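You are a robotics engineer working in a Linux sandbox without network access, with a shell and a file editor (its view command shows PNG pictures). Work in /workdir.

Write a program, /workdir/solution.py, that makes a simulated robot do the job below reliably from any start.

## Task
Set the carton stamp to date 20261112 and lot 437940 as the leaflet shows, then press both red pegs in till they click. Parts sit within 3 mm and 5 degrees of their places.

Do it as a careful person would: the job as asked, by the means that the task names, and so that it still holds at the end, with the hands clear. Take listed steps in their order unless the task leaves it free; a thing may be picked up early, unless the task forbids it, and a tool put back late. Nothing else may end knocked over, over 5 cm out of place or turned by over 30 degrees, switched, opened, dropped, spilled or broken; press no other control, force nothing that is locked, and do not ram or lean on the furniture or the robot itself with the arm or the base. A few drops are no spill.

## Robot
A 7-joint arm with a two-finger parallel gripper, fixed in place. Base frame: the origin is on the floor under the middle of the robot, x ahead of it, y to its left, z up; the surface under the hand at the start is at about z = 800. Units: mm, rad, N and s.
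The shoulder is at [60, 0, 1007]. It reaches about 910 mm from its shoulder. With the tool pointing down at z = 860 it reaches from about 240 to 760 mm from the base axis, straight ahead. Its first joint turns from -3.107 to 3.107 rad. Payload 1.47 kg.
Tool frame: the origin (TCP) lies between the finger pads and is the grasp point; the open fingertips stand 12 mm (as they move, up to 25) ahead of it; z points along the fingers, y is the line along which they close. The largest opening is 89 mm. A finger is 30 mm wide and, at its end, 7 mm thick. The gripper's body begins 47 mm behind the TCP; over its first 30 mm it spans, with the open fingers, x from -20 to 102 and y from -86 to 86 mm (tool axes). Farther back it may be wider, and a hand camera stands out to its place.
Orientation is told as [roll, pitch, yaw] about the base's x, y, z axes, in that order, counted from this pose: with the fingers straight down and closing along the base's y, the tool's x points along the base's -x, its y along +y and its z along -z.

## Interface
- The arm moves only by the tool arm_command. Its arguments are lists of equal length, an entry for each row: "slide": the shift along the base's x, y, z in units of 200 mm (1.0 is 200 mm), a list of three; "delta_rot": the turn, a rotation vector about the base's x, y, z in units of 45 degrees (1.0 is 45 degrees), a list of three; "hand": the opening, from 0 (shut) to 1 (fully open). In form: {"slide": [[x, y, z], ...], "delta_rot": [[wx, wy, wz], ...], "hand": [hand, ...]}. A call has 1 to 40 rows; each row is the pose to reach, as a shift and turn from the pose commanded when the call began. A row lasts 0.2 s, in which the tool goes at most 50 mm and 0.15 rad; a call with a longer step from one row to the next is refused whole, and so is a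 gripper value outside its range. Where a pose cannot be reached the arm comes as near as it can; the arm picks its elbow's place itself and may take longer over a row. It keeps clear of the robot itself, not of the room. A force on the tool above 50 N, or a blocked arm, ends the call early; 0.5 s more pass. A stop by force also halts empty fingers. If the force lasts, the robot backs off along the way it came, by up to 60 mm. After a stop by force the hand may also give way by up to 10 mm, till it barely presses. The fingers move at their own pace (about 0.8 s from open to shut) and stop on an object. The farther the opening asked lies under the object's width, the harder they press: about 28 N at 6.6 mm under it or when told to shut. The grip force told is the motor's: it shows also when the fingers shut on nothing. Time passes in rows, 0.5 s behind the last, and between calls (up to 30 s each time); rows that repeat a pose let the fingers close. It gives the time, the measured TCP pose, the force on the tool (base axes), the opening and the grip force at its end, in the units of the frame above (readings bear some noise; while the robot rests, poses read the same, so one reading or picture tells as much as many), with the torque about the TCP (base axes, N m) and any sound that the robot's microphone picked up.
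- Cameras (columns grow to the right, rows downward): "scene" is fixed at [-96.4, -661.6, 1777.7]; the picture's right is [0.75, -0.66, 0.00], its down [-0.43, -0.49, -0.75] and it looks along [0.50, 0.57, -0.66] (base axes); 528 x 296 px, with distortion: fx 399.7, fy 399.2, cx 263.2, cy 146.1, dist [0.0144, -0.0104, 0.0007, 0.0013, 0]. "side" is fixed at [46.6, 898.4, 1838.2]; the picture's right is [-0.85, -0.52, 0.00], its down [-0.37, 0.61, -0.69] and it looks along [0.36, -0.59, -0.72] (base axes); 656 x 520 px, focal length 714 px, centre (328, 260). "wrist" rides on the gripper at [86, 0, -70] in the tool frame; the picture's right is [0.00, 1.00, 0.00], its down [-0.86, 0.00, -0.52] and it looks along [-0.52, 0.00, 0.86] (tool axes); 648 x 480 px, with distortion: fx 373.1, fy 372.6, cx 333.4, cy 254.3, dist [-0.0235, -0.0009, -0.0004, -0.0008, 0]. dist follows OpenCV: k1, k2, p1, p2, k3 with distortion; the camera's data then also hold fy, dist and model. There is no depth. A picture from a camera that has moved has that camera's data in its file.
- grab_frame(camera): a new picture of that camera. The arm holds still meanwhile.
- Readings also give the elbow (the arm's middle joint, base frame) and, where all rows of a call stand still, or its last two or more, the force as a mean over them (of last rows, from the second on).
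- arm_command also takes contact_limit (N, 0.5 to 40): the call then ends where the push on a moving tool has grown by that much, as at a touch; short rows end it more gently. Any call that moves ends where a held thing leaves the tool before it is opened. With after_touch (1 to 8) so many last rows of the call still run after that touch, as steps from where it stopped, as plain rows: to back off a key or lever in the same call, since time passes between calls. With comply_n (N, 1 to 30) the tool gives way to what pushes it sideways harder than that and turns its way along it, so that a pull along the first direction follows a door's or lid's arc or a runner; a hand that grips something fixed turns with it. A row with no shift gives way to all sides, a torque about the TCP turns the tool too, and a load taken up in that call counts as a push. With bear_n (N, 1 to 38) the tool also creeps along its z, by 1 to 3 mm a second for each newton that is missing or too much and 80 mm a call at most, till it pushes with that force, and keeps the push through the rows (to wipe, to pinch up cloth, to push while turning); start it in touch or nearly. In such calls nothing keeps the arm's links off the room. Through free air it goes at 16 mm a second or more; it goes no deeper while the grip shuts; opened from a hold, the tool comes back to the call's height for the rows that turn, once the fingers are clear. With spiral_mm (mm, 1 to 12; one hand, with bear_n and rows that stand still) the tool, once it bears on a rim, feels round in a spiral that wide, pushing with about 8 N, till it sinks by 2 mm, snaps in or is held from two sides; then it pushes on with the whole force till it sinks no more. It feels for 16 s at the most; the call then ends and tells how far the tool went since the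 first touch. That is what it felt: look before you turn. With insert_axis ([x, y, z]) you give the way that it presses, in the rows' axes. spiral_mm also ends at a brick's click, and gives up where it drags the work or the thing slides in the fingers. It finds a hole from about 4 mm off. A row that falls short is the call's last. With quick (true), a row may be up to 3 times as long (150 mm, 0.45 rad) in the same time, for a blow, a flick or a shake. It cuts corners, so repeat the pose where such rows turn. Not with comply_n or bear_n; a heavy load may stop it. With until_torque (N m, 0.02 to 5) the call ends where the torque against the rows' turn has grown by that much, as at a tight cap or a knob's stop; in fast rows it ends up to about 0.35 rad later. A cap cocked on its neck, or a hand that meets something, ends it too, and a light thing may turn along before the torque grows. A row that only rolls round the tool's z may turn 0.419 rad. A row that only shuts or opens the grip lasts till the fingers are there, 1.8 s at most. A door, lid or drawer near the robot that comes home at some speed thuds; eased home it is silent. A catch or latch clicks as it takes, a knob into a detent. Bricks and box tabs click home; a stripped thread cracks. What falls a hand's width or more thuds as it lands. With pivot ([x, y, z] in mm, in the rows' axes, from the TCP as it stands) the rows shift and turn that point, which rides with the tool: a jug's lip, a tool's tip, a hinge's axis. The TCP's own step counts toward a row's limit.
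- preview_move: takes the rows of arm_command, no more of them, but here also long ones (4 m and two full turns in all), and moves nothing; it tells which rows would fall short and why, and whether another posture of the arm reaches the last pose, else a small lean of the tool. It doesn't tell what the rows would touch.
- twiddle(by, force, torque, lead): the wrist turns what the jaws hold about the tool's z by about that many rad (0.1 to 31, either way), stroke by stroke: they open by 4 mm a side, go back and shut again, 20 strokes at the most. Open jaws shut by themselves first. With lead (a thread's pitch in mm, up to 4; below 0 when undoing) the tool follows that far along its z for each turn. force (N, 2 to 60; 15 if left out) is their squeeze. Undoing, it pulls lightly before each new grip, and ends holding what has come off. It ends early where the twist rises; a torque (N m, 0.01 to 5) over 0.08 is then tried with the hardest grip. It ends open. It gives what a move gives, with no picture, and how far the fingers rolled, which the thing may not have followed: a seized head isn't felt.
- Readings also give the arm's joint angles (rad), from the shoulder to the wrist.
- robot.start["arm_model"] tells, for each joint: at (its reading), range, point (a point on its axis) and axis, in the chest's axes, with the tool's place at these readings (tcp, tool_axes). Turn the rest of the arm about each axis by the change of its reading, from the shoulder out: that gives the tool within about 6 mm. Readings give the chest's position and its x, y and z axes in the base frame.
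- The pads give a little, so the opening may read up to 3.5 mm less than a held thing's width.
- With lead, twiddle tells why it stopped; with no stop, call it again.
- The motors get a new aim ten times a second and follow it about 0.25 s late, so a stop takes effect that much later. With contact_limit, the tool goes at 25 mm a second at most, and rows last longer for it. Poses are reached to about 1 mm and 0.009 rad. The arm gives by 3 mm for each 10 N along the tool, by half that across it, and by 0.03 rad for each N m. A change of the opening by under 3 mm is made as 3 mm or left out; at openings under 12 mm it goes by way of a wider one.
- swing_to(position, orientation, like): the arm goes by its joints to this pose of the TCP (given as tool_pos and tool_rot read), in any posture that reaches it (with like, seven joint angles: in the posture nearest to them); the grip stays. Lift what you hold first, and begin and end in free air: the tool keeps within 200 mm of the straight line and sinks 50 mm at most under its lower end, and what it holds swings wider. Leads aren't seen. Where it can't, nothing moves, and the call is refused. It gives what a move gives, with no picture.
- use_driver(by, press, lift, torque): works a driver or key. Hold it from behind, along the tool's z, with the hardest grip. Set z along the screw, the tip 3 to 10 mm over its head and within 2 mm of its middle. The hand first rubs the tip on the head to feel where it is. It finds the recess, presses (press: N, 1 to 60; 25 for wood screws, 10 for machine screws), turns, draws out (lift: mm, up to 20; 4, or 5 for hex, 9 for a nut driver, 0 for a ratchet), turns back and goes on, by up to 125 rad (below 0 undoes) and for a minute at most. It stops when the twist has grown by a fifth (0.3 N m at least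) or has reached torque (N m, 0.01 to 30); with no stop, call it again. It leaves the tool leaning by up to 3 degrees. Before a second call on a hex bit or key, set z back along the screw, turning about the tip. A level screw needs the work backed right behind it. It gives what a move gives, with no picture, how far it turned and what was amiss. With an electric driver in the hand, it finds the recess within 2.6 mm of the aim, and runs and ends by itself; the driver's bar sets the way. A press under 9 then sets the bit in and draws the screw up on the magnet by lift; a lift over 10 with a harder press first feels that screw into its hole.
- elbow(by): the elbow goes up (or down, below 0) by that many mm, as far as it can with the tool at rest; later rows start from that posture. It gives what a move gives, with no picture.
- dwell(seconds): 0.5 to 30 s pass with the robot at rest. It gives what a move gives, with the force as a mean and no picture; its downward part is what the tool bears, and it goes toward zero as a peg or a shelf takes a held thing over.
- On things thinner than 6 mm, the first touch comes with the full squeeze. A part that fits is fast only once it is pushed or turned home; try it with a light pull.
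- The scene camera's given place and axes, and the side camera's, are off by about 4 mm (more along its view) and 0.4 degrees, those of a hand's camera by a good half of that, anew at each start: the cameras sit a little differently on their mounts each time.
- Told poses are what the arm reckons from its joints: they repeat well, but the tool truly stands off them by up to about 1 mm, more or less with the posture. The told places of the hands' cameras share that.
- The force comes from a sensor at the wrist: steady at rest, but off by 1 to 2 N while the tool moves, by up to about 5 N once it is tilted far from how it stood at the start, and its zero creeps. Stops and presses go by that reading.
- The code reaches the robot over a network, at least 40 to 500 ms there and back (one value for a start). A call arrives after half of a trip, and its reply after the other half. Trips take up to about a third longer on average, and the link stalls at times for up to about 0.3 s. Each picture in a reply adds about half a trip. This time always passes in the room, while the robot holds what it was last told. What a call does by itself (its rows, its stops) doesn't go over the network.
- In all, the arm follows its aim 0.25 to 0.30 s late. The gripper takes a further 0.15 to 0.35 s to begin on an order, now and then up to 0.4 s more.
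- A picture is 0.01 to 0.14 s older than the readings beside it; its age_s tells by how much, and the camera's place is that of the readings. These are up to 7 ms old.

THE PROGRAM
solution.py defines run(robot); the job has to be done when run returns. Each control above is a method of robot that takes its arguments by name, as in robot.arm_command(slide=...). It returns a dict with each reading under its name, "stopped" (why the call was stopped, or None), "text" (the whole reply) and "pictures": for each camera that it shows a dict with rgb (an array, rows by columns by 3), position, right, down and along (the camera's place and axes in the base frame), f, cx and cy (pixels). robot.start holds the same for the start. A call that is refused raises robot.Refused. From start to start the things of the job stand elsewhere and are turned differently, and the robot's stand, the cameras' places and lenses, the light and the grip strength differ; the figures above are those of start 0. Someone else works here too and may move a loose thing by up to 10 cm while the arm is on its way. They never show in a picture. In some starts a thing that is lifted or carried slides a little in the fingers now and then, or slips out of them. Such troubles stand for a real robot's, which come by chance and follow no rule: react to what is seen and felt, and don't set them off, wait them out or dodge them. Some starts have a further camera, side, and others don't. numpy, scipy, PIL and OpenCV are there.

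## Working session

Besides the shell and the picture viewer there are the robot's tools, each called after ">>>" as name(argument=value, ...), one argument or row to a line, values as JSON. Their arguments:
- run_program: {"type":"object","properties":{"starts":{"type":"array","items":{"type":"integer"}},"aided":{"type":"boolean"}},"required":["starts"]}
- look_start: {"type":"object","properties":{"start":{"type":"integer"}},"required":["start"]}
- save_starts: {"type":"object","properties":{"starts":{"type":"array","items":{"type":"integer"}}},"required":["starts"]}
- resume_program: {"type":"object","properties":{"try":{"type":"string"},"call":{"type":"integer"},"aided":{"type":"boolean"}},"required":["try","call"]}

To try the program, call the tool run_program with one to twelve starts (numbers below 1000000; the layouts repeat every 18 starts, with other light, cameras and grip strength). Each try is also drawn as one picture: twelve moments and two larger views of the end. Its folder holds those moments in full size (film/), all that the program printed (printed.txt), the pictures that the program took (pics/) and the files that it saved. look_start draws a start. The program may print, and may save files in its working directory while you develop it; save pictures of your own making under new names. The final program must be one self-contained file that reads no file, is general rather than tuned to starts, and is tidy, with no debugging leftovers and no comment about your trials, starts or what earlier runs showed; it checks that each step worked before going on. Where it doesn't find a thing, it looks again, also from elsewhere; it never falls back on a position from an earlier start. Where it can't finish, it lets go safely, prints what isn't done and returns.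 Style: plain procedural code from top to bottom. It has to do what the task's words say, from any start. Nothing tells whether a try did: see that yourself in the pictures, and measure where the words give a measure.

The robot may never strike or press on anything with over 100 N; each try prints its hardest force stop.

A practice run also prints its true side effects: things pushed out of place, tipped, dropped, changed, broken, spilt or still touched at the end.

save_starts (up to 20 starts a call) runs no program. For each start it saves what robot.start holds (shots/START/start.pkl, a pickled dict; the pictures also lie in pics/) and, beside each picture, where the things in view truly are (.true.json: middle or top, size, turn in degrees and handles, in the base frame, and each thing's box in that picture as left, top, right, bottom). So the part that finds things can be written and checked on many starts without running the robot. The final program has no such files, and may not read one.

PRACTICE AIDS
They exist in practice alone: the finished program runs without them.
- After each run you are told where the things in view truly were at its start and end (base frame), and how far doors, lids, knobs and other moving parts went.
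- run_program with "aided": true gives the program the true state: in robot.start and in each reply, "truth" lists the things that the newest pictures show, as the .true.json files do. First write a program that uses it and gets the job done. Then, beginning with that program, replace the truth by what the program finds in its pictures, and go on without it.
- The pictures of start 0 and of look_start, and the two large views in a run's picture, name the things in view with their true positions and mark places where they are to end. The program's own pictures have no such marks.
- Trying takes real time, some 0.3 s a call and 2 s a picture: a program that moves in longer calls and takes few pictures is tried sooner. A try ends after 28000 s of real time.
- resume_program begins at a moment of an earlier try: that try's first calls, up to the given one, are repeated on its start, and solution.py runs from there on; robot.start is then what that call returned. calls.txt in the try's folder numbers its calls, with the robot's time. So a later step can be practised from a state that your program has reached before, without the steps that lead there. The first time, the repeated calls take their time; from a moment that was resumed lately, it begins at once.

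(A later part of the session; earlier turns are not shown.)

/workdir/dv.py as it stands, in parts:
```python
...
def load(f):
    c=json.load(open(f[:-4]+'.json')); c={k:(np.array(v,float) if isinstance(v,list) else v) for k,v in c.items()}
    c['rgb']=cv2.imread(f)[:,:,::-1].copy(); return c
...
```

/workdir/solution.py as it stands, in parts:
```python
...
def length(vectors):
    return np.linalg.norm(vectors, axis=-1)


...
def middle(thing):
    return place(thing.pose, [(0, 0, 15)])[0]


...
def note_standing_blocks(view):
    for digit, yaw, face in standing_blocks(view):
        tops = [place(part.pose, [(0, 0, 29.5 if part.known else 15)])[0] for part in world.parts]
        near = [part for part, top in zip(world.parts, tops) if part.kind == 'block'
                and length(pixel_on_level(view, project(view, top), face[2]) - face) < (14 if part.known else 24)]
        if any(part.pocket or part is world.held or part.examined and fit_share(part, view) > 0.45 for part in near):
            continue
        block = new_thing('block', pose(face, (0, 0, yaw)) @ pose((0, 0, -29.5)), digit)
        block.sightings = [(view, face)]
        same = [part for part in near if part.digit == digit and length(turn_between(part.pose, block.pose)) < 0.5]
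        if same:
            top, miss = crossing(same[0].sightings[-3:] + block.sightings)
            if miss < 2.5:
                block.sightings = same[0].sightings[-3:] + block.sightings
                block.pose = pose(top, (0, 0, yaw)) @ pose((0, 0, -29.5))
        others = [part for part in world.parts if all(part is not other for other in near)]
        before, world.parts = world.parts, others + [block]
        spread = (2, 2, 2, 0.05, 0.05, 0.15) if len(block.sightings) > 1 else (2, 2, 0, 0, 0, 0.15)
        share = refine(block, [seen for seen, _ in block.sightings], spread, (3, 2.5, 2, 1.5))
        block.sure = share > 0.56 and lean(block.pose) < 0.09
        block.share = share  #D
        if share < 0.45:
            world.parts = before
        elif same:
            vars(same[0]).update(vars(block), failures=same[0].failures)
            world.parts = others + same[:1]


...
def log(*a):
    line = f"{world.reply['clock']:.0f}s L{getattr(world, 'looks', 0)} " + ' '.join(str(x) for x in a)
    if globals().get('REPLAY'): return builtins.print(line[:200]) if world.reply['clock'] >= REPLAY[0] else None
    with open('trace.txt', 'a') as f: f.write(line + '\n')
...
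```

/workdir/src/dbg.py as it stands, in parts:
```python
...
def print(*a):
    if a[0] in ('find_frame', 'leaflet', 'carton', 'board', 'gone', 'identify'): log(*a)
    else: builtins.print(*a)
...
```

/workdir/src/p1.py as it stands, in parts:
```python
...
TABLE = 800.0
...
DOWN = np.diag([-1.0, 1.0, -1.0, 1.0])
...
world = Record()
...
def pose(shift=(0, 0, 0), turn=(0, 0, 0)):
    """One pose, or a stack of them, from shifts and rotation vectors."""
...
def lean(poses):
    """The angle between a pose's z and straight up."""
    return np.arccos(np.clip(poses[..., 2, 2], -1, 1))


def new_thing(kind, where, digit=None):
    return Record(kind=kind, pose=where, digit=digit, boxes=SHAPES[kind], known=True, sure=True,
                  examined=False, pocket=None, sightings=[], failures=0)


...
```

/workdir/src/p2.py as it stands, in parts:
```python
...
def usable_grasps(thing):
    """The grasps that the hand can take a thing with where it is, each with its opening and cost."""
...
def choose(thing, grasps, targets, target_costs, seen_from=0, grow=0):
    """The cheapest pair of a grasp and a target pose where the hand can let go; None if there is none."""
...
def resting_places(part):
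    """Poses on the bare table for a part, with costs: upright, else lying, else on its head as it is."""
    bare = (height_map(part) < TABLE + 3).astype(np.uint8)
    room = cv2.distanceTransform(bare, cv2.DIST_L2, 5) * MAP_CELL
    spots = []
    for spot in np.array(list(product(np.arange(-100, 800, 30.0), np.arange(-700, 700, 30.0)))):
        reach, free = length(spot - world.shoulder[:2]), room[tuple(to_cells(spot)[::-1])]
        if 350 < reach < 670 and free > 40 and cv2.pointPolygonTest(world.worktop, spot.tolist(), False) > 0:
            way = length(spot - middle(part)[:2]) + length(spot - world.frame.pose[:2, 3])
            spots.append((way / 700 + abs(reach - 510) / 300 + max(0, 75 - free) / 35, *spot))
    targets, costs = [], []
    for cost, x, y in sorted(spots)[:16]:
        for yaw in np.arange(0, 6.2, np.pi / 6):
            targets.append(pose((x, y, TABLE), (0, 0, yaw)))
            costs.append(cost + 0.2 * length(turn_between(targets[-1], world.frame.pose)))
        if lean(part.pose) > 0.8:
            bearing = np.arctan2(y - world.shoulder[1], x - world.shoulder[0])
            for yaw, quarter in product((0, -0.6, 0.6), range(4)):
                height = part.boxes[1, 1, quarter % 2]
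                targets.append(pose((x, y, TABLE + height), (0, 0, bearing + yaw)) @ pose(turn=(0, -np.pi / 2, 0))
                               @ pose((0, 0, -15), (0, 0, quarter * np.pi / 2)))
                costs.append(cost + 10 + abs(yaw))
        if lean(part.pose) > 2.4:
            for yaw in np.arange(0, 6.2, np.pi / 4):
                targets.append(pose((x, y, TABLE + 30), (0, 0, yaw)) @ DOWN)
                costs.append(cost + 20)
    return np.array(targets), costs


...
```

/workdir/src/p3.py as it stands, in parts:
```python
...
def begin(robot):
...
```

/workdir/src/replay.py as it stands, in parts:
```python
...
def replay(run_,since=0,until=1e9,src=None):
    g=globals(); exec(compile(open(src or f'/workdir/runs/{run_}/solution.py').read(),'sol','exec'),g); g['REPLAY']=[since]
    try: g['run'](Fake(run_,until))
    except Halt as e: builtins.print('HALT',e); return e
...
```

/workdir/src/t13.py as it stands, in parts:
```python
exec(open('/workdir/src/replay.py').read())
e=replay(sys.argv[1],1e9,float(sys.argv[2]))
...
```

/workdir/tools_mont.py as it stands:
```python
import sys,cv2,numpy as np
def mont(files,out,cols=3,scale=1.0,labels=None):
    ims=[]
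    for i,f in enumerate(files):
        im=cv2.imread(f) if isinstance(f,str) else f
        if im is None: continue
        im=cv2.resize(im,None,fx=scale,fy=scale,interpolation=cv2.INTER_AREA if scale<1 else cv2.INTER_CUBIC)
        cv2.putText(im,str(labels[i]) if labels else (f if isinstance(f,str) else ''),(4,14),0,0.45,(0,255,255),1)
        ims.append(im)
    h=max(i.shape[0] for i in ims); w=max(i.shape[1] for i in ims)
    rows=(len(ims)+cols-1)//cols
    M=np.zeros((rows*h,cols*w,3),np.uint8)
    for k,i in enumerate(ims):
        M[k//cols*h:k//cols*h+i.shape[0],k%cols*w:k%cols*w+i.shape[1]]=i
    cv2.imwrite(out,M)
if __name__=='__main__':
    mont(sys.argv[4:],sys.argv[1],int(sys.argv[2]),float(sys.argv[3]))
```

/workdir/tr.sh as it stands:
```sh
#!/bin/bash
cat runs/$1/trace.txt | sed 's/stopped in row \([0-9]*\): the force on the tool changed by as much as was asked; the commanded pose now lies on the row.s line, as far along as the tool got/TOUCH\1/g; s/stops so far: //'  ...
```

```bash
cd /workdir && cat > src/t14.py <<'EOF'
exec(open('/workdir/src/off.py').read())
st=pickle.load(open('shots/0/start.pkl','rb')); begin(Record(start=st))
world.frame=new_thing('frame',pose((300,-600,TABLE)))
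world.worktop=cv2.convexHull(np.float32([(300,-300),(800,-300),(800,500),(300,500)]))
D=lambda T:round(np.degrees(lean(T@DOWN)))
kind,quarter=sys.argv[1],int(sys.argv[2])
for r in range(350,801,75):
    o=[]
    for h in range(0,181,30):
        p=new_thing(kind,None); world.parts=[p]
        p.pose=pose((60+r,0,TABLE+p.boxes[1,1,quarter%2]),(0,0,np.radians(h)))@pose(turn=(0,-np.pi/2,0))@pose((0,0,-15),(0,0,quarter*np.pi/2))
        G=usable_grasps(p); plan=choose(p,G,*resting_places(p))
        o.append(f'{D(p.pose@plan.grasp.pose):2d}/{D(plan.target@plan.grasp.pose):2d}:{D(plan.target@DOWN):2d} c{plan.grasp.cost-1.5*lean(p.pose@plan.grasp.pose@DOWN):.1f}' if plan else 'none         ')
    print(r,' | '.join(o))
EOF
(python3 src/t14.py peg 0 > /tmp/a1 & python3 src/t14.py peg 1 > /tmp/a2 & python3 src/t14.py block 0 > /tmp/a3 & python3 src/t14.py block 1 > /tmp/a4; wait); tail -n 20 /tmp/a1 /tmp/a2 /tmp/a3 /tmp/a4; python3 - <<'EOF'
import pickle
st=pickle.load(open('/workdir/shots/0/start.pkl','rb')); print(st['arm_model']['range'])
EOF
```

```text
==> /tmp/a1 <==
350  0/ 0:90 c0.6 |  0/ 0:90 c0.6 |  0/ 0:90 c0.5 | 60/30: 0 c1.4 |  0/ 0:90 c0.4 |  0/ 0:90 c0.7 |  0/ 0:90 c0.6
425  0/ 0:90 c0.6 |  0/ 0:90 c0.6 | 60/30: 0 c1.3 | 60/30: 0 c1.3 | 60/30: 0 c1.4 |  0/ 0:90 c0.7 |  0/ 0:90 c0.6
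500  0/ 0:90 c0.6 | 60/30: 0 c1.4 | 60/30: 0 c1.2 | 60/30: 0 c1.2 | 60/30: 0 c1.2 |  0/ 0:90 c0.7 |  0/ 0:90 c0.6
575  0/ 0:90 c0.6 | 60/30: 0 c1.3 | 60/30: 0 c1.1 | 60/30: 0 c1.0 |  0/ 0:90 c0.4 |  0/ 0:90 c0.7 |  0/ 0:90 c0.6
650  0/ 0:90 c0.6 | 60/30: 0 c1.2 | 60/30: 0 c1.0 | 60/30: 0 c1.0 |  0/ 0:90 c0.4 |  0/ 0:90 c0.7 |  0/ 0:90 c0.6
725 10/10:90 c0.7 | 60/30: 0 c1.0 | 60/30: 0 c1.0 | none          | 10/10:90 c0.7 | 10/10:90 c0.8 | 10/10:90 c0.7
800 20/20:90 c1.1 | 60/30: 0 c1.0 | none          | none          | none          | 30/30:90 c0.8 | none         

==> /tmp/a2 <==
350  0/ 0:90 c0.6 |  0/ 0:90 c0.6 |  0/ 0:90 c0.5 | 60/30: 0 c1.0 | 40/50: 0 c1.1 | 40/50: 0 c1.1 | 40/50: 0 c1.1
425  0/ 0:90 c0.6 |  0/ 0:90 c0.6 | 60/30: 0 c1.0 | 60/30: 0 c0.9 | 60/30: 0 c1.0 | 40/50: 0 c1.1 | 40/50: 0 c1.1
500  0/ 0:90 c0.6 | 60/30: 0 c1.0 | 60/30: 0 c0.9 | 60/30: 0 c0.8 | 60/30: 0 c0.9 | 40/50: 0 c1.1 | 40/50: 0 c1.1
575  0/ 0:90 c0.6 | 60/30: 0 c0.9 | 60/30: 0 c0.8 | 60/30: 0 c0.7 | 40/50: 0 c1.1 |  0/ 0:90 c0.7 |  0/ 0:90 c0.6
650  0/ 0:90 c0.6 | 60/30: 0 c0.8 | 60/30: 0 c0.6 | 60/30: 0 c0.7 |  0/ 0:90 c0.4 |  0/ 0:90 c0.7 |  0/ 0:90 c0.6
725 10/10:90 c0.6 | 60/30: 0 c0.6 | 60/30: 0 c0.7 | none          | 10/10:90 c0.4 | 10/10:90 c0.6 | 10/10:90 c0.6
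800 20/20:90 c0.9 | 60/30: 0 c0.7 | none          | none          | none          | 30/30:90 c0.6 | 20/20:90 c1.0

==> /tmp/a3 <==
350  0/ 0:90 c0.2 |  0/ 0:90 c0.2 |  0/ 0:90 c0.1 | 50/40: 0 c0.9 | 30/60: 0 c0.8 | 30/60: 0 c0.8 | 30/60: 0 c0.8
425  0/ 0:90 c0.2 |  0/ 0:90 c0.2 | 50/40: 0 c0.8 | 50/40: 0 c0.8 | 30/60: 0 c0.8 | 30/60: 0 c0.8 | 30/60: 0 c0.8
500  0/ 0:90 c0.2 | 50/40: 0 c0.8 | 50/40: 0 c0.7 | 50/40: 0 c0.7 | 60/30: 0 c0.8 | 30/60: 0 c0.8 | 30/60: 0 c0.8
575  0/ 0:90 c0.2 | 50/40: 0 c0.7 | 50/40: 0 c0.6 | 50/40: 0 c0.6 | 30/60: 0 c0.8 |  0/ 0:90 c0.3 |  0/ 0:90 c0.2
650  0/ 0:90 c0.2 | 50/40: 0 c0.6 | 60/30: 0 c0.6 | 60/30: 0 c0.6 |  0/ 0:90 c0.0 |  0/ 0:90 c0.3 |  0/ 0:90 c0.2
725 10/10:90 c0.4 | 60/30: 0 c0.6 | 60/30: 0 c0.6 | none          | 10/10:90 c0.3 | 10/10:90 c0.5 | 10/10:90 c0.4
800 20/20:90 c0.5 | 60/30: 0 c0.6 | none          | none          | none          | 30/30:90 c0.6 | none         

==> /tmp/a4 <==
350  0/ 0:90 c0.2 |  0/ 0:90 c0.2 |  0/ 0:90 c0.1 | 40/50: 0 c0.3 | 40/50: 0 c0.2 | 40/50: 0 c0.2 | 30/60: 0 c0.2
425  0/ 0:90 c0.2 |  0/ 0:90 c0.2 | 50/40: 0 c0.2 | 40/50: 0 c0.3 | 40/50: 0 c0.2 | 40/50: 0 c0.2 | 30/60: 0 c0.2
500  0/ 0:90 c0.2 | 50/40: 0 c0.2 | 50/40: 0 c0.1 | 50/40: 0 c0.2 | 40/50: 0 c0.2 | 40/50: 0 c0.2 | 30/60: 0 c0.2
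575  0/ 0:90 c0.2 | 50/40: 0 c0.1 | 50/40: 0 c0.1 | 50/40: 0 c0.1 | 40/50: 0 c0.3 |  0/ 0:90 c0.3 |  0/ 0:90 c0.2
650  0/ 0:90 c0.2 | 50/40: 0 c0.1 | 60/30: 0 c0.1 | 60/30: 0 c0.1 |  0/ 0:90 c0.0 |  0/ 0:90 c0.3 |  0/ 0:90 c0.2
725 10/10:90 c0.2 | 60/30: 0 c0.1 | 60/30: 0 c0.1 | none          | 10/10:90 c0.0 | 10/10:90 c0.2 | 10/10:90 c0.2
800 20/20:90 c0.2 | 60/30: 0 c0.1 | none          | none          | none          | 30/30:90 c0.0 | 20/20:90 c0.9
[[-3.05433, 3.05433], [-2.02458, 2.05949], [-3.05433, 3.05433], [-0.05236, 3.15905], [-3.05433, 3.05433], [-1.65806, 3.10669], [-3.05433, 3.05433]]
```

```bash
cd /workdir && for r in 0 1 2 3 8 12; do echo "== $r"; ./tr.sh 011_start$r 150 | awk '/examine peg/{exit} {print}' | grep -v " frame 0\.\| grip 0\| in (\| sits 0\.[5-9]\| gripped \| take . 0\.[5-9]\| spiral \|find_frame\|leaflet\|carton\|board" | cut -c1-150 | head -48; done
```

```text
== 0
47s L13 frame [627.5  40. ] 0.74 [0.7 2.1 2.9] [0.07 0.15]
47s L13 new peg [764.  39. 814.] 518
47s L13 new block [177. 258. 814.] 793
47s L13 new peg [468. 314. 814.] 395
47s L13 parts 4 6 3 2 0 0 2 1 1 2 5 8 5 8 7 9 4 1 peg? block? peg?
162s L27 SHORT stopped in row 5: the held thing left the tool; the commanded pose is now the measured one [-80.3 -82.2  -0.3] [-0.5, 0.4, 0.0] [-0.131
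162s L27 LOST 6 [578. -23. 892.] stopped in row 5: the held thing left the tool; the commanded pose is now the measured one
212s L36 SHORT stopped in row 5: the held thing left the tool; the commanded pose is now the measured one [46.7 69.   0.7] [0.0, 0.3, -0.3] [0.112, 0.
212s L36 LOST 1 [704. 105. 893.] stopped in row 5: the held thing left the tool; the commanded pose is now the measured one
304s L50 SLID 0.59 [ 0.9 -0.   0.1] [ 0.  -1.2  0.2]
387s L60 examine block 3 [426.  27. 815.]
447s L71 SLID 0.54 [ 0.8 -0.   0.1] [ 0.  -0.7 -0. ]
== 1
37s L13 frame [672.7  10.9] 0.63 [0.1 0.1 0.6] [0.02 0.06]
37s L13 new peg [403. 122. 814.] 347
37s L13 new peg [438. 348. 814.] 366
37s L13 parts 7 4 1 0 2 1 3 2 0 8 8 5 6 1 2 5 4 9 peg? peg?
85s L16 SHORT None [-5.   4.6 -3.9] [-0.2, -0.1, 0.0] [-0.215, 0.405, 0.094, 1.728, -0.058, 0.995, -1.616]
85s L17 frame lost 0.36
105s L21 bad width 0.0
115s L24 gone block None [618. 254. 815.] [0. 0. 0.]
146s L28 frame lost 0.4
159s L32 new block [905. 264. 814.] 1086
266s L48 new block [774. 528. 814.] 395
324s L56 examine block 4 [572. -11. 816.]
411s L72 examine block 9 [570.  45. 816.]
423s L76 gone block None [774. 528. 814.] [0.]
== 2
46s L13 frame [525.8 -58.8] 0.68 [-0.1 -1.8 -0.1] [-0.01  0.08]
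46s L13 new block [ 182. -280.  814.] 225
46s L13 new peg [701. -22. 814.] 509
46s L13 new peg [415. 284. 814.] 342
46s L13 new block [ 280. -469.  814.] 726
46s L13 parts 7 2 2 1 3 1 9 1 4 2 8 8 4 5 6 0 0 5 block? peg? peg? block?
173s L28 SLID 0.74 [-1.4  0.2  3.9] [0.1 1.8 0.1]
246s L36 down [-0.1  0.4  1.5] [0.0, -0.2, 1.0] lean 20 0
272s L39 down [ 0.9  0.4 -1.5] [0.2, -0.2, -0.1] lean 19 0
291s L41 SHORT stopped in row 7: the held thing left the tool; the commanded pose is now the measured one [11.6 28.6  0. ] [0.1, 0.0, 0.1] [0.101, 0.1
291s L41 LOST 1 [565.   1. 892.] stopped in row 7: the held thing left the tool; the commanded pose is now the measured one
305s L44 new block [647.  38. 814.] 263
333s L48 examine block None [647.  38. 814.]
347s L52 identify block None 0.0 [0.73 0.72 0.71 0.7  0.58] [646.5  38.3 815.2] [-0.   -0.01 -1.  ]
353s L53 take block 0.74 True [ 0.7 -0.2  0. ] [647.  38. 815.] lean 0 open 41
373s L55 down [ 0.3 -0.2  0.3] [0.2, -0.2, 0.7] lean 0 180
379s L56 take block 0.85 True [-0.6 -0.   0. ] [590.  80. 815.] lean 0 open 41
396s L58 down [ 1.  -0.4  0.1] [0.0, -0.1, 0.5] lean 0 180
401s L59 take block 0.91 True [-1.4 -0.2  0. ] [590.  79. 815.] lean 0 open 41
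422s L61 down [ 0.6  0.  -0.1] [-0.4, -0.9, 3.2] lean 0 180
428s L62 take block 0.64 True [ 0.4 -0.5  0. ] [591.  79. 815.] lean 0 open 41
447s L64 down [ 0.3 -0.4 -0.2] [0.3, 0.2, 0.8] lean 0 180
453s L65 take block 0.89 True [ 0.6 -0.2  0. ] [591.  79. 815.] lean 0 open 41
466s L66 SHORT stopped in row 23: the held thing left the tool; the commanded pose is now the measured one [ 0.6 -0.3  0.1] [0.2, 0.3, 0.1] [-0.133, 0
466s L66 LOST None [590.  80. 880.] stopped in row 23: the held thing left the tool; the commanded pose is now the measured one
478s L69 new block [601.  33. 814.] 289
478s L69 examine block None [601.  33. 814.]
493s L73 identify block 1 0.85 [0.75 0.73 0.46 0.46 0.46] [599.3  30.1 814.1] [ 0.01 -1.   -0.03]
499s L74 gone block None [ 182. -280.  814.] [0.]
521s L76 down [ 0.4 -0.2  2.2] [0.1, -0.4, 0.0] lean 50 0
614s L87 down [ 1.   0.4 -0.6] [-0.2, 0.0, 2.7] lean 0 0
636s L90 SLID 0.76 [-2.   0.2  3.9] [0.2 2.7 0.1]
713s L99 examine block None [ 280. -469.  814.]
727s L103 new block [ 233. -511.  814.] 424
727s L103 new block [ 231. -458.  814.] 148
727s L103 new block [ 211. -554.  814.] 147
727s L103 new block [ 145. -502.  814.] 162
727s L103 new block [ 328. -480.  814.] 428
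727s L103 gone block None [ 280. -469.  814.] [0.   0.07 0.22 0.  ]
727s L103 gone block None [ 233. -511.  814.] [0.89 0.   0.   0.  ]
727s L103 gone block None [ 231. -458.  814.] [0.78 0.   0.11 0.  ]
727s L103 gone block None [ 211. -554.  814.] [0. 0. 0.]
727s L103 gone block None [ 145. -502.  814.] [0. 0.]
727s L103 examine block None [ 328. -480.  814.]
741s L107 new block [ 280. -514.  814.] 195
741s L107 new block [ 275. -461.  814.] 189
741s L107 new block [ 327. -566.  814.] 503
741s L107 new block [ 415. -479.  814.] 712
== 3
36s L13 frame [637.3 115.9] 0.73 [-4.5 -1.  -1.3] [0.01 0.05]
36s L13 new peg [451. -11. 814.] 351
36s L13 new peg [426. 169. 814.] 308
36s L13 new block [162. 274. 814.] 951
36s L13 parts 7 1 4 2 0 2 0 3 8 8 9 5 6 4 5 1 2 1 peg? peg? block?
81s L20 down [ 0.4  0.4 -1.4] [-0.2, -1.0, 2.8] lean 30 0
176s L35 SLID 0.68 [-0.6  0.   0.2] [-0.2 -1.7  0.2]
267s L51 SLID 0.72 [-0.5  0.   0.8] [-0.4 -2.2 -0.1]
279s L53 examine block 3 [483. 330. 816.]
290s L57 gone block None [162. 274. 814.] [0.]
290s L57 identify block 3 0.89 [0.81 0.81 0.8  0.8  0.5 ] [482.5 328.1 815.4] [ 0.01 -0.04  1.  ]
== 8
44s L13 frame [628.6 112.1] 0.78 [-0.   0.4 -1.1] [0.02 0.09]
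44s L13 new block [ 768. -378.  814.] 1723
44s L13 new peg [759. 100. 814.] 528
44s L13 new peg [412. 150. 814.] 353
44s L13 new block [160. 278. 814.] 1371
44s L13 new block [502. 392. 814.] 375
44s L13 new block [ 909. -353.  814.] 411
44s L13 gone block None [ 768. -378.  814.] [0. 0.]
44s L13 parts 7 4 2 2 0 0 9 1 1 5 8 8 4 1 2 5 6 peg? peg? block? block? block?
324s L49 examine block None [502. 392. 814.]
338s L53 gone block None [160. 278. 814.] [0.]
338s L53 identify block 3 0.9 [0.84 0.84 0.44 0.42 0.41] [502.6 393.7 809.7] [-1.   -0.01  0.01]
360s L56 down [0.7 0.1 0.5] [-0.2, 0.0, 0.6] lean 0 90
382s L59 down [0.4 0.  0.4] [-0.6, -0.4, 3.5] lean 0 90
400s L62 down [ 0.4 -0.  -0. ] [0.2, 0.3, 0.9] lean 0 90
421s L65 down [0.7 0.3 0.5] [0.9, 0.0, 0.8] lean 0 90
440s L68 down [ 0.3  0.5 -0.1] [0.6, 0.2, 0.8] lean 0 90
462s L71 down [ 0.8 -0.2  0.3] [0.3, -0.6, 3.3] lean 0 90
481s L74 down [-0.   0.4  0.2] [0.9, 0.2, 0.6] lean 0 90
503s L77 down [0.4 0.  0.3] [0.2, -0.5, 0.7] lean 0 90
522s L80 down [0.8 0.8 0. ] [0.4, -0.3, 0.7] lean 0 90
543s L83 down [-0.3  0.   0.5] [0.1, -0.3, 0.9] lean 0 90
562s L86 down [0.5 0.2 0.1] [0.1, -0.2, 1.2] lean 0 90
580s L89 down [0.2 0.5 0.2] [0.3, 0.2, 1.1] lean 0 90
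601s L92 down [ 0.9 -0.1  0.3] [0.3, 0.1, 0.8] lean 0 90
622s L95 down [-0.1 -0.3  0.3] [0.3, 0.2, 0.5] lean 0 90
641s L98 down [0.4 0.2 0.1] [0.6, 0.3, 3.0] lean 0 90
662s L101 down [0.6 1.1 0.2] [-0.6, 0.0, 2.8] lean 0 90
683s L104 down [0.3 0.3 0.3] [0.0, -0.1, 0.8] lean 0 90
702s L107 down [ 0.4 -0.2 -0. ] [0.1, 0.0, 0.3] lean 0 90
== 12
41s L13 frame [763.1  21. ] 0.82 [-1.5  0.3  0.7] [0.05 0.09]
41s L13 new block [ 239. -250.  814.] 1292
41s L13 new block [ 243. -174.  814.] 350
41s L13 new block [ 200. -159.  814.] 258
41s L13 new block [ 280. -145.  814.] 660
41s L13 new block [279.  87. 814.] 1636
41s L13 new peg [536.  94. 814.] 425
41s L13 new block [276. -47. 814.] 1489
41s L13 new block [278. 207. 814.] 1767
41s L13 new peg [579. 222. 814.] 420
41s L13 new block [254.  57. 814.] 1351
41s L13 new block [237. 179. 814.] 268
41s L13 new block [641. 401. 814.] 484
41s L13 new block [284. 435. 814.] 527
41s L13 new block [ 811. -476.  814.] 131
41s L13 gone block None [254.  57. 814.] [0.]
41s L13 parts 3 2 0 1? 8 8 5 2 5 4 9 7 4 1 6 0 1 block? block? block? block? block? peg? block? block? peg? block? block? block? block?
41s L13 DRAG [-38.  -1.  -0.] 0
59s L14 dragged [-35.2  -1.   -0.4] [9.8, -0.3, 0.0]
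68s L16 gone block None [ 811. -476.  814.] [0.]
72s L17 gone block None [279.  87. 814.] [0.]
107s L22 no insertion
117s L23 down [0.4 0.5 0.7] [0.0, 0.3, 0.6] lean 10 0
125s L24 gone block None [ 200. -159.  814.] [0.]
125s L24 gone block None [276. -47. 814.] [0.]
152s L27 gone block 3 [730. 360. 822.] [0.]
172s L30 down [-0.1 -0.3  0.4] [-0.6, 0.1, 0.9] lean 10 0
212s L36 no insertion
218s L37 down [0.2 0.4 0.7] [-1.6, 0.0, 3.7] lean 0 0
230s L39 no insertion
236s L40 down [ 0.6 -0.4 -0.1] [-0.2, 0.3, 0.4] lean 0 0
248s L42 no insertion
254s L43 down [ 0.  -0.5 -0.2] [-0.2, 0.4, 0.7] lean 0 0
268s L45 no insertion
274s L46 down [ 0.4 -0.1 -0. ] [-0.2, 0.1, 0.9] lean 0 0
287s L48 no insertion
292s L49 down [ 0.1 -0.2 -0.1] [0.0, 0.2, 3.1] lean 0 0
327s L55 no insertion
334s L56 down [0.5 0.1 0.3] [-1.5, 0.2, 3.3] lean 0 0
370s L60 examine block 1 [851. 265. 815.]
396s L67 SLID 0.64 [-3.1 -0.1  0.1] [-0.1 -9.   0. ]
401s L67 down [ 0.  -0.3  0.4] [-0.5, 0.5, 0.7] lean 30 0
452s L75 examine block None [641. 401. 814.]
465s L79 identify block 2 0.84 [0.79 0.79 0.44 0.42 0.41] [642.5 400.2 810.2] [-1.   -0.01 -0.03]
485s L82 down [0.6 0.1 0.7] [-0.7, 0.4, 1.0] lean 10 90
504s L85 down [0.5 0.5 0.3] [-0.8, 0.1, 2.8] lean 0 90
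523s L88 down [ 0.4 -0.   0.2] [-0.6, 0.2, 0.6] lean 0 90
535s L90 SHORT stopped in row 4: the held thing left the tool; the commanded pose is now the measured one [ 0.1 -0.2 -0.2] [-0.3, 0.3, -0.2] [0.222, 0
```

```bash
cd /workdir && for r in 2 12; do echo "== $r"; ./tr.sh 011_start$r 150 | awk '/examine peg/{exit} {print}' | grep -v " frame 0\.\| grip 0\| in (\| sits 0\.[5-9]\| gripped \| take . 0\.[5-9]\| spiral \|find_frame\|leaflet\|carton\|board" | cut -c1-130 | tail -n +49 | grep -v "new block\|gone block None"; done; ./tr.sh 011_start2 150 | awk '$1+0>590 && $1+0<715' | cut -c1-140; ./tr.sh 011_start1 150 | awk '$1+0>75 && $1+0<165' | cut -c1-140
```

```text
== 2
741s L107 examine block None [ 415. -479.  814.]
757s L111 examine block None [ 481. -480.  814.]
770s L115 examine block None [ 539. -456.  814.]
784s L119 gone block 5 [ 630. -160.  822.] [0.33]
784s L119 examine block None [ 442. -531.  814.]
799s L123 not identified block [ 442. -531.  814.]
799s L123 examine block None [ 438. -483.  814.]
812s L127 examine block None [ 501. -470.  814.]
826s L131 not identified block [ 501. -470.  814.]
826s L131 examine block None [ 525. -520.  814.]
839s L135 examine block None [ 647. -469.  814.]
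852s L139 not identified block [ 647. -469.  814.]
852s L139 examine block None [ 649. -504.  814.]
869s L143 identify block 4 0.59 [0.16 0.12 0.12 0.11 0.1 ] [ 653.9 -482.4  828.9] [-0.08  0.99  0.15]
869s L143 not identified block [ 649. -504.  814.]
869s L143 examine block None [ 612. -471.  814.]
884s L147 examine block None [ 732. -457.  814.]
898s L151 identify block None 0.0 [0.11 0.11 0.1  0.1  0.09] [ 713.8 -478.6  873.3] [-0.08 -0.39 -0.92]
898s L151 not identified block [ 732. -457.  814.]
898s L151 SEARCH block 9
== 12
535s L90 LOST 2 [615. 139. 881.] stopped in row 4: the held thing left the tool; the commanded pose is now the measured one
548s L93 examine block None [611.  65. 814.]
561s L97 identify block 2 0.93 [0.93 0.93 0.49 0.48 0.45] [611.   64.2 810.2] [-1.   -0.   -0.01]
588s L100 down [ 0.3 -0.5  0.3] [-0.9, 0.2, 1.5] lean 60 0
605s L102 no insertion
606s L103 SLID 0.63 [-1.1  0.1  0.5] [ 0.3 -2.2  0. ]
611s L103 down [0.5 0.  0.1] [-0.6, -0.1, 0.5] lean 2 0
628s L106 SLID 0.67 [0.2 0.1 0.1] [ 0.1 -2.2  0.1]
687s L114 down [-0.   0.4  0.7] [-0.7, 0.0, 0.6] lean 20 0
729s L121 down [-0.3 -0.7  1.1] [-1.2, 0.0, 0.5] lean 20 0
826s L136 SLID 0.54 [-0.3 -0.   0.2] [-0.   0.9 -0.1]
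591s L85 take 4 0.82 True [0.4 0.1 0. ] [672.  65. 814.] lean 0 open 32
600s L86 gripped 0.63 [-0.8  0.7  0. ] [-0.2  0.7 -0.4] [-0.1 -0.   0.1] 20.2
609s L87 grip 0.6 0.63 0.1
614s L87 down [ 1.   0.4 -0.6] [-0.2, 0.0, 2.7] lean 0 0
620s L88 take 4 0.9 True [0.1 0.1 0. ] [ 644. -232.  822.] lean 1 open 41
627s L89 gripped 0.61 [ 0.5  0.6 -0. ] [ 0.3 -0.1  0.5] [0.1 0.4 0.2] 28.1
636s L90 grip 0.51 0.61 1.1
636s L90 SLID 0.76 [-2.   0.2  3.9] [0.2 2.7 0.1]
636s L90 frame 0.8 [ 1.1 -0.2  0.2]
643s L90 in (-25.5, 2) [ 0.5 -0.  17.9] [-0.2 -0.1 10.6] [-0.3, -0.2, 0.2] lean 3 ["TOUCH5"]
645s L90 in (-25.5, 2) [ 0.5 -0.  17.9] [-0.  -0.  10.8] [-0.1, -0.1, 0.4] lean 3 ["TOUCH3"]
648s L90 spiral [-2.1  0.4 -0.9] [0.0, -0.3, 0.8] ['mean force: [-1.96, 0.11, 5.52]', 'the tool went since the first touch: [-2.2, 0.6, -11.
652s L91 sits 0.88 [-0.1  0.6  0.5] 0.9
655s L92 take 3 0.74 True [-0.3  0.1  0. ] [522. 200. 815.] lean 1 open 41
661s L93 gripped 0.59 [-0.4  0.7  0. ] [0.4 0.  0.2] [-0.   0.3 -0.3] 28.1
667s L94 grip 0.63 0.59 0.0
667s L94 frame 0.81 [ 0.1 -0.2  0.3]
672s L94 in (-25.5, 3) [ 0.3  0.2 17.9] [ 0.3  0.2 10.9] [-0.3, -0.2, 0.3] lean 0 ["TOUCH5"]
674s L94 in (-25.5, 3) [ 0.3  0.2 17.9] [ 0.6  0.1 11.3] [0.1, 0.0, 0.4] lean 0 ["TOUCH3"]
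677s L94 spiral [-1.2  0.2 -0. ] [1.3, -0.1, 0.1] ['mean force: [-1.21, 0.33, 5.4]', 'the tool went since the first touch: [-1.7, 0.1, -11.2
681s L95 sits 0.75 [-0.2  0.2  0.4] 0.6
685s L96 take 7 0.7 True [0.1 0.1 0. ] [ 439. -193.  816.] lean 1 open 41
693s L97 gripped 0.57 [0.2 0.6 0. ] [ 0.   0.2 -0.8] [ 0.2 -0.2  0.3] 28.1
699s L98 grip 0.59 0.57 0.1
699s L98 frame 0.77 [0.3 0.1 0.2]
706s L98 in (-25.5, 4) [ 0.4 -0.8 17.9] [ 0.3 -0.6 10.7] [-0.1, 0.1, 0.3] lean 0 ["TOUCH6"]
707s L98 in (-25.5, 4) [ 0.4 -0.8 17.9] [ 0.4 -0.6 10.8] [0.1, 0.0, 0.4] lean 0 ["TOUCH3"]
710s L98 spiral [0.1 0.1 0.6] [0.7, 0.1, 0.6] ['mean force: [-0.92, 0.47, 5.22]', 'the tool went since the first touch: [-0.5, 0.7, -10.3]',
713s L99 sits 0.91 [-0.2  0.5  0.3] 0.8
713s L99 examine block None [ 280. -469.  814.]
80s L16 spiral [-0.6  1.2 -0.4] [5.4, -7.1, 8.8] ['mean force: [-1.04, -2.73, 7.44]', 'the tool went since the first touch: [-1.5, 0.1, 0.4]
85s L16 SHORT None [-5.   4.6 -3.9] [-0.2, -0.1, 0.0] [-0.215, 0.405, 0.094, 1.728, -0.058, 0.995, -1.616]
85s L17 frame lost 0.36
92s L20 find_frame [673.   9.] 6.71 3
97s L21 take 0 0.81 True [-0. -0.  0.] [618. 254. 822.] lean 1 open 41
105s L21 bad width 0.0
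115s L24 gone block None [618. 254. 815.] [0. 0. 0.]
120s L25 take 0 0.81 True [ 0.2 -0.8  0. ] [641. 291. 821.] lean 1 open 41
127s L26 gripped 0.55 [-0.8  0.6 -0. ] [0.3 0.  0.1] [-0.2 -0.3  0.1] 28.0
133s L27 grip 0.53 0.55 0.1
133s L27 frame 0.69 [ 0.8 -1.2  0.8]
139s L27 in (30.5, 1) [-0.1 -0.7 17.5] [-0.3 -0.6 10.4] [-0.6, -0.2, 0.1] lean 0 ["TOUCH7"]
140s L27 in (30.5, 1) [-0.1 -0.7 17.5] [-0.3 -0.6 10.3] [-0.9, -0.3, 0.4] lean 0 ["TOUCH3"]
144s L27 spiral [-0.9  0.5 -0.6] [-0.6, -0.8, 1.0] ['mean force: [-2.04, -0.8, 5.67]', 'the tool went since the first touch: [-1.2, -0.3, -1
146s L28 frame lost 0.4
153s L31 find_frame [673.   9.] 6.29 3
159s L32 new block [905. 264. 814.] 1086
159s L32 take 2 0.86 True [ 0.5 -1.5  0. ] [823. 335. 815.] lean 31 open 35
```

```bash
cd /workdir && ./tr.sh 011_start2 150 | grep -n " 9 \|block 9\|gone block [0-9]" | cut -c1-140; ./tr.sh 011_start2 150 | awk '$1+0>225 && $1+0<350' | cut -c1-140;  ./tr.sh 011_start1 220 | awk '$1+0>40 && $1+0<86'; cat pm.py
```

```text
12:46s L13 parts 7 2 2 1 3 1 9 1 4 2 8 8 4 5 6 0 0 5 block? peg? peg? block?
188:784s L119 gone block 5 [ 630. -160.  822.] [0.33]
252:898s L151 SEARCH block 9
254:931s L161 take 9 0.85 True [-0.1 -0.3  0. ] [ 717. -100.  815.] lean 1 open 41
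227s L34 take 1 0.72 True [ 0. -0.  0.] [729. 403. 816.] lean 20 open 32
236s L35 gripped 0.53 [0.4 0.5 0.1] [ 0.  -0.3 -0.5] [-0.2 -0.4  0.2] 20.2
242s L36 grip 0.52 0.53 0.3
246s L36 down [-0.1  0.4  1.5] [0.0, -0.2, 1.0] lean 20 0
253s L37 take 1 0.83 True [-0.   0.1  0. ] [686. 470. 814.] lean 20 open 32
259s L38 gripped 0.64 [0.1 0.6 0. ] [-0.1  0.4 -0.2] [-0.   0.5  0.4] 20.2
267s L39 grip 0.67 0.64 0.3
272s L39 down [ 0.9  0.4 -1.5] [0.2, -0.2, -0.1] lean 19 0
278s L40 take 1 0.79 True [-0.5 -1.3  0. ] [589. 139. 815.] lean 0 open 41
287s L41 gripped 0.6 [-0.5  0.6 -0. ] [ 0.7 -0.2  0. ] [-0.1  0.2  0.2] 28.1
291s L41 SHORT stopped in row 7: the held thing left the tool; the commanded pose is now the measured one [11.6 28.6  0. ] [0.1, 0.0, 0.1] [
291s L41 LOST 1 [565.   1. 892.] stopped in row 7: the held thing left the tool; the commanded pose is now the measured one
305s L44 new block [647.  38. 814.] 263
309s L45 take 1 0.74 True [ 0.  -0.7  0. ] [441. 170. 815.] lean 0 open 41
315s L46 gripped 0.62 [-0.4  0.6 -0. ] [ 0.2 -0.2 -0.7] [-0.2  0.   0.1] 28.1
321s L47 grip 0.64 0.62 0.0
321s L47 frame 0.71 [0.8 0.5 0.7]
325s L47 in (30.5, 5) [ 0.  -0.  18.2] [ 0.1  0.3 10.3] [-0.1, 0.0, 1.0] lean 0 ["TOUCH6"]
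326s L47 in (30.5, 5) [ 0.  -0.  18.2] [-0.1  0.2 10.1] [-0.3, -0.1, 0.6] lean 0 ["TOUCH3"]
329s L47 spiral [-1.4  0.4 -0.6] [0.4, 0.0, 0.9] ['mean force: [-2.04, 0.07, 5.59]', 'the tool went since the first touch: [-1.3, 0.4, -10.8
333s L48 sits 0.8 [-0.1  0.8  0.4] 1.3
333s L48 examine block None [647.  38. 814.]
347s L52 identify block None 0.0 [0.73 0.72 0.71 0.7  0.58] [646.5  38.3 815.2] [-0.   -0.01 -1.  ]
45s L14 take 2 0.65 True [-0.7 -0.2  0. ] [543. 118. 815.] lean 0 open 41
52s L15 gripped 0.5 [-0.2  0.7 -0. ] [-0.1 -0.1  0.1] [-0.1  0.1 -0. ] 28.0
57s L16 grip 0.56 0.5 0.2
57s L16 frame 0.66 [ 0.9 -0.7  0.9]
61s L16 in (30.5, 0) [ 0.2 -0.2 18.1] [-0.7 -0.5  9.3] [-0.9, -0.2, 0.8] lean 0 ["TOUCH7"]
62s L16 in (30.5, 0) [ 0.2 -0.2 18.1] [-0.6 -0.5  9.1] [-0.7, -0.5, 0.3] lean 0 ["TOUCH4"]
80s L16 spiral [-0.6  1.2 -0.4] [5.4, -7.1, 8.8] ['mean force: [-1.04, -2.73, 7.44]', 'the tool went since the first touch: [-1.5, 0.1, 0.4]']
85s L16 SHORT None [-5.   4.6 -3.9] [-0.2, -0.1, 0.0] [-0.215, 0.405, 0.094, 1.728, -0.058, 0.995, -1.616]
85s L17 frame lost 0.36
import sys,glob
from tools_mont import mont
fs=sorted(glob.glob(f'/workdir/runs/{sys.argv[1]}/pics/*wrist.png'),key=lambda f:int(f.split('/')[-1].split('_')[0]))
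idx=[]
for a in sys.argv[4:]:
    idx+= list(range(int(a.split('-')[0]),int(a.split('-')[-1])+1))
idx=[i for i in idx if i<len(fs)]
mont([fs[i] for i in idx],'/workdir/view/a.png',int(sys.argv[2]),float(sys.argv[3]),[f'L{i}' for i in idx])
```

```bash
cd /workdir && python3 - <<'EOF'
import re
p=open('src/p2.py').read()
p=p.replace("for yaw, quarter in product((0, -0.6, 0.6), range(4)):","for yaw, quarter in product((-1.3, 1.3, -1.0, 1.0, -1.6, 1.6), range(4)):")
p=p.replace("costs.append(cost + 10 + abs(yaw))","costs.append(cost + 10 + abs(abs(yaw) - 1.3) + abs(length((x, y) - world.shoulder[:2]) - 530) / 100)")
open('src/p2.py','w').write(p)
t=open('src/t14.py').read()
t=t.replace("        G=usable","        if quarter==9: p.pose=pose((60+r,0,TABLE+30),(0,0,np.radians(h)))@DOWN\n        G=usable")
open('src/t14.py','w').write(t)
EOF
time python3 src/t14.py block 9; cat > src/t15.py <<'EOF'
exec(open('/workdir/src/replay.py').read())
src=open('/workdir/runs/011_start2/solution.py').read().replace("        if share < 0.45:\n            world.parts = before","        if share >= 0.45 and near and (not same or len(near) > 1): log('REPLACE', [(p.digit, middle(p).round(), round(getattr(p,'share',0),2)) for p in near], digit, round(share,2), middle(block).round())\n        if share < 0.45:\n            world.parts = before")
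open('/tmp/s.py','w').write(src)
e=replay('011_start2',0,715,'/tmp/s.py')
EOF
python3 src/t15.py | grep "REPLACE\|HALT"; python3 - <<'EOF'
import pickle,numpy as np
st=pickle.load(open('/workdir/shots/0/start.pkl','rb')); P=np.array(st['arm_model']['point']); print(P, np.linalg.norm(P[3]-P[1]),np.linalg.norm(P[5]-P[3]))
EOF
```

```text
350 30/60:90 c1.1 | 30/60:90 c1.2 | 30/60:90 c1.2 | 30/60:90 c1.2 | 30/60:90 c1.1 | 30/60:90 c1.1 | 30/60:90 c1.1
425 30/60:90 c1.1 | 30/60:90 c1.1 | 30/60:90 c1.2 | 30/60:90 c1.2 | 30/60:90 c1.1 | 30/60:90 c1.1 | 30/60:90 c1.1
500 30/60:90 c1.1 | 30/60:90 c1.1 | 30/60:90 c1.2 | 30/60:90 c1.2 | 30/60:90 c1.1 | 50/40:90 c1.1 | 30/60:90 c1.1
575 50/40:90 c1.0 | 30/60:90 c1.1 | 30/60:90 c1.0 |  0/ 0:180 c0.1 | 50/40:90 c1.1 | 50/40:90 c1.0 | 50/40:90 c1.0
650 50/40:90 c1.0 | 30/60:90 c1.0 | 30/60:90 c1.0 |  0/ 0:180 c0.1 | 50/40:90 c1.0 | 50/40:90 c1.0 | 50/40:90 c1.0
725 10/10:180 c0.3 | 30/60:90 c1.0 | 30/60:90 c1.0 | 10/10:180 c0.2 | 50/40:90 c1.0 | 50/40:90 c1.0 | 10/10:180 c0.3
800 20/20:180 c1.2 | 30/30:180 c0.7 | 30/60:90 c1.0 | 20/20:180 c0.8 | 50/40:90 c1.1 | 30/30:180 c0.6 | 20/20:180 c1.2
46s L13 REPLACE [('1', array([683., 466., 815.]), np.float64(0.46))] 1 0.82 [686. 470. 815.]
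305s L44 REPLACE [('4', array([664.,  59., 815.]), np.float64(0.59))] 4 0.84 [671.  65. 815.]
517s L76 REPLACE [('9', array([ 717., -100.,  814.]), np.float64(0.85))] 6 0.46 [716. -97. 815.]
HALT until
[[ 60.    0.    0. ]
 [ 60.    0.    0. ]
 [ 14.5 -39.1 286.8]
 [ 55.4  -7.9 297.5]
 [330.4 201.8 358.2]
 [330.4 201.8 358.2]
 [390.8 248.1 261.3]] 297.64042064208957 351.1176156218882
real	0m33.623s
user	0m33.292s
sys	0m0.263s
```

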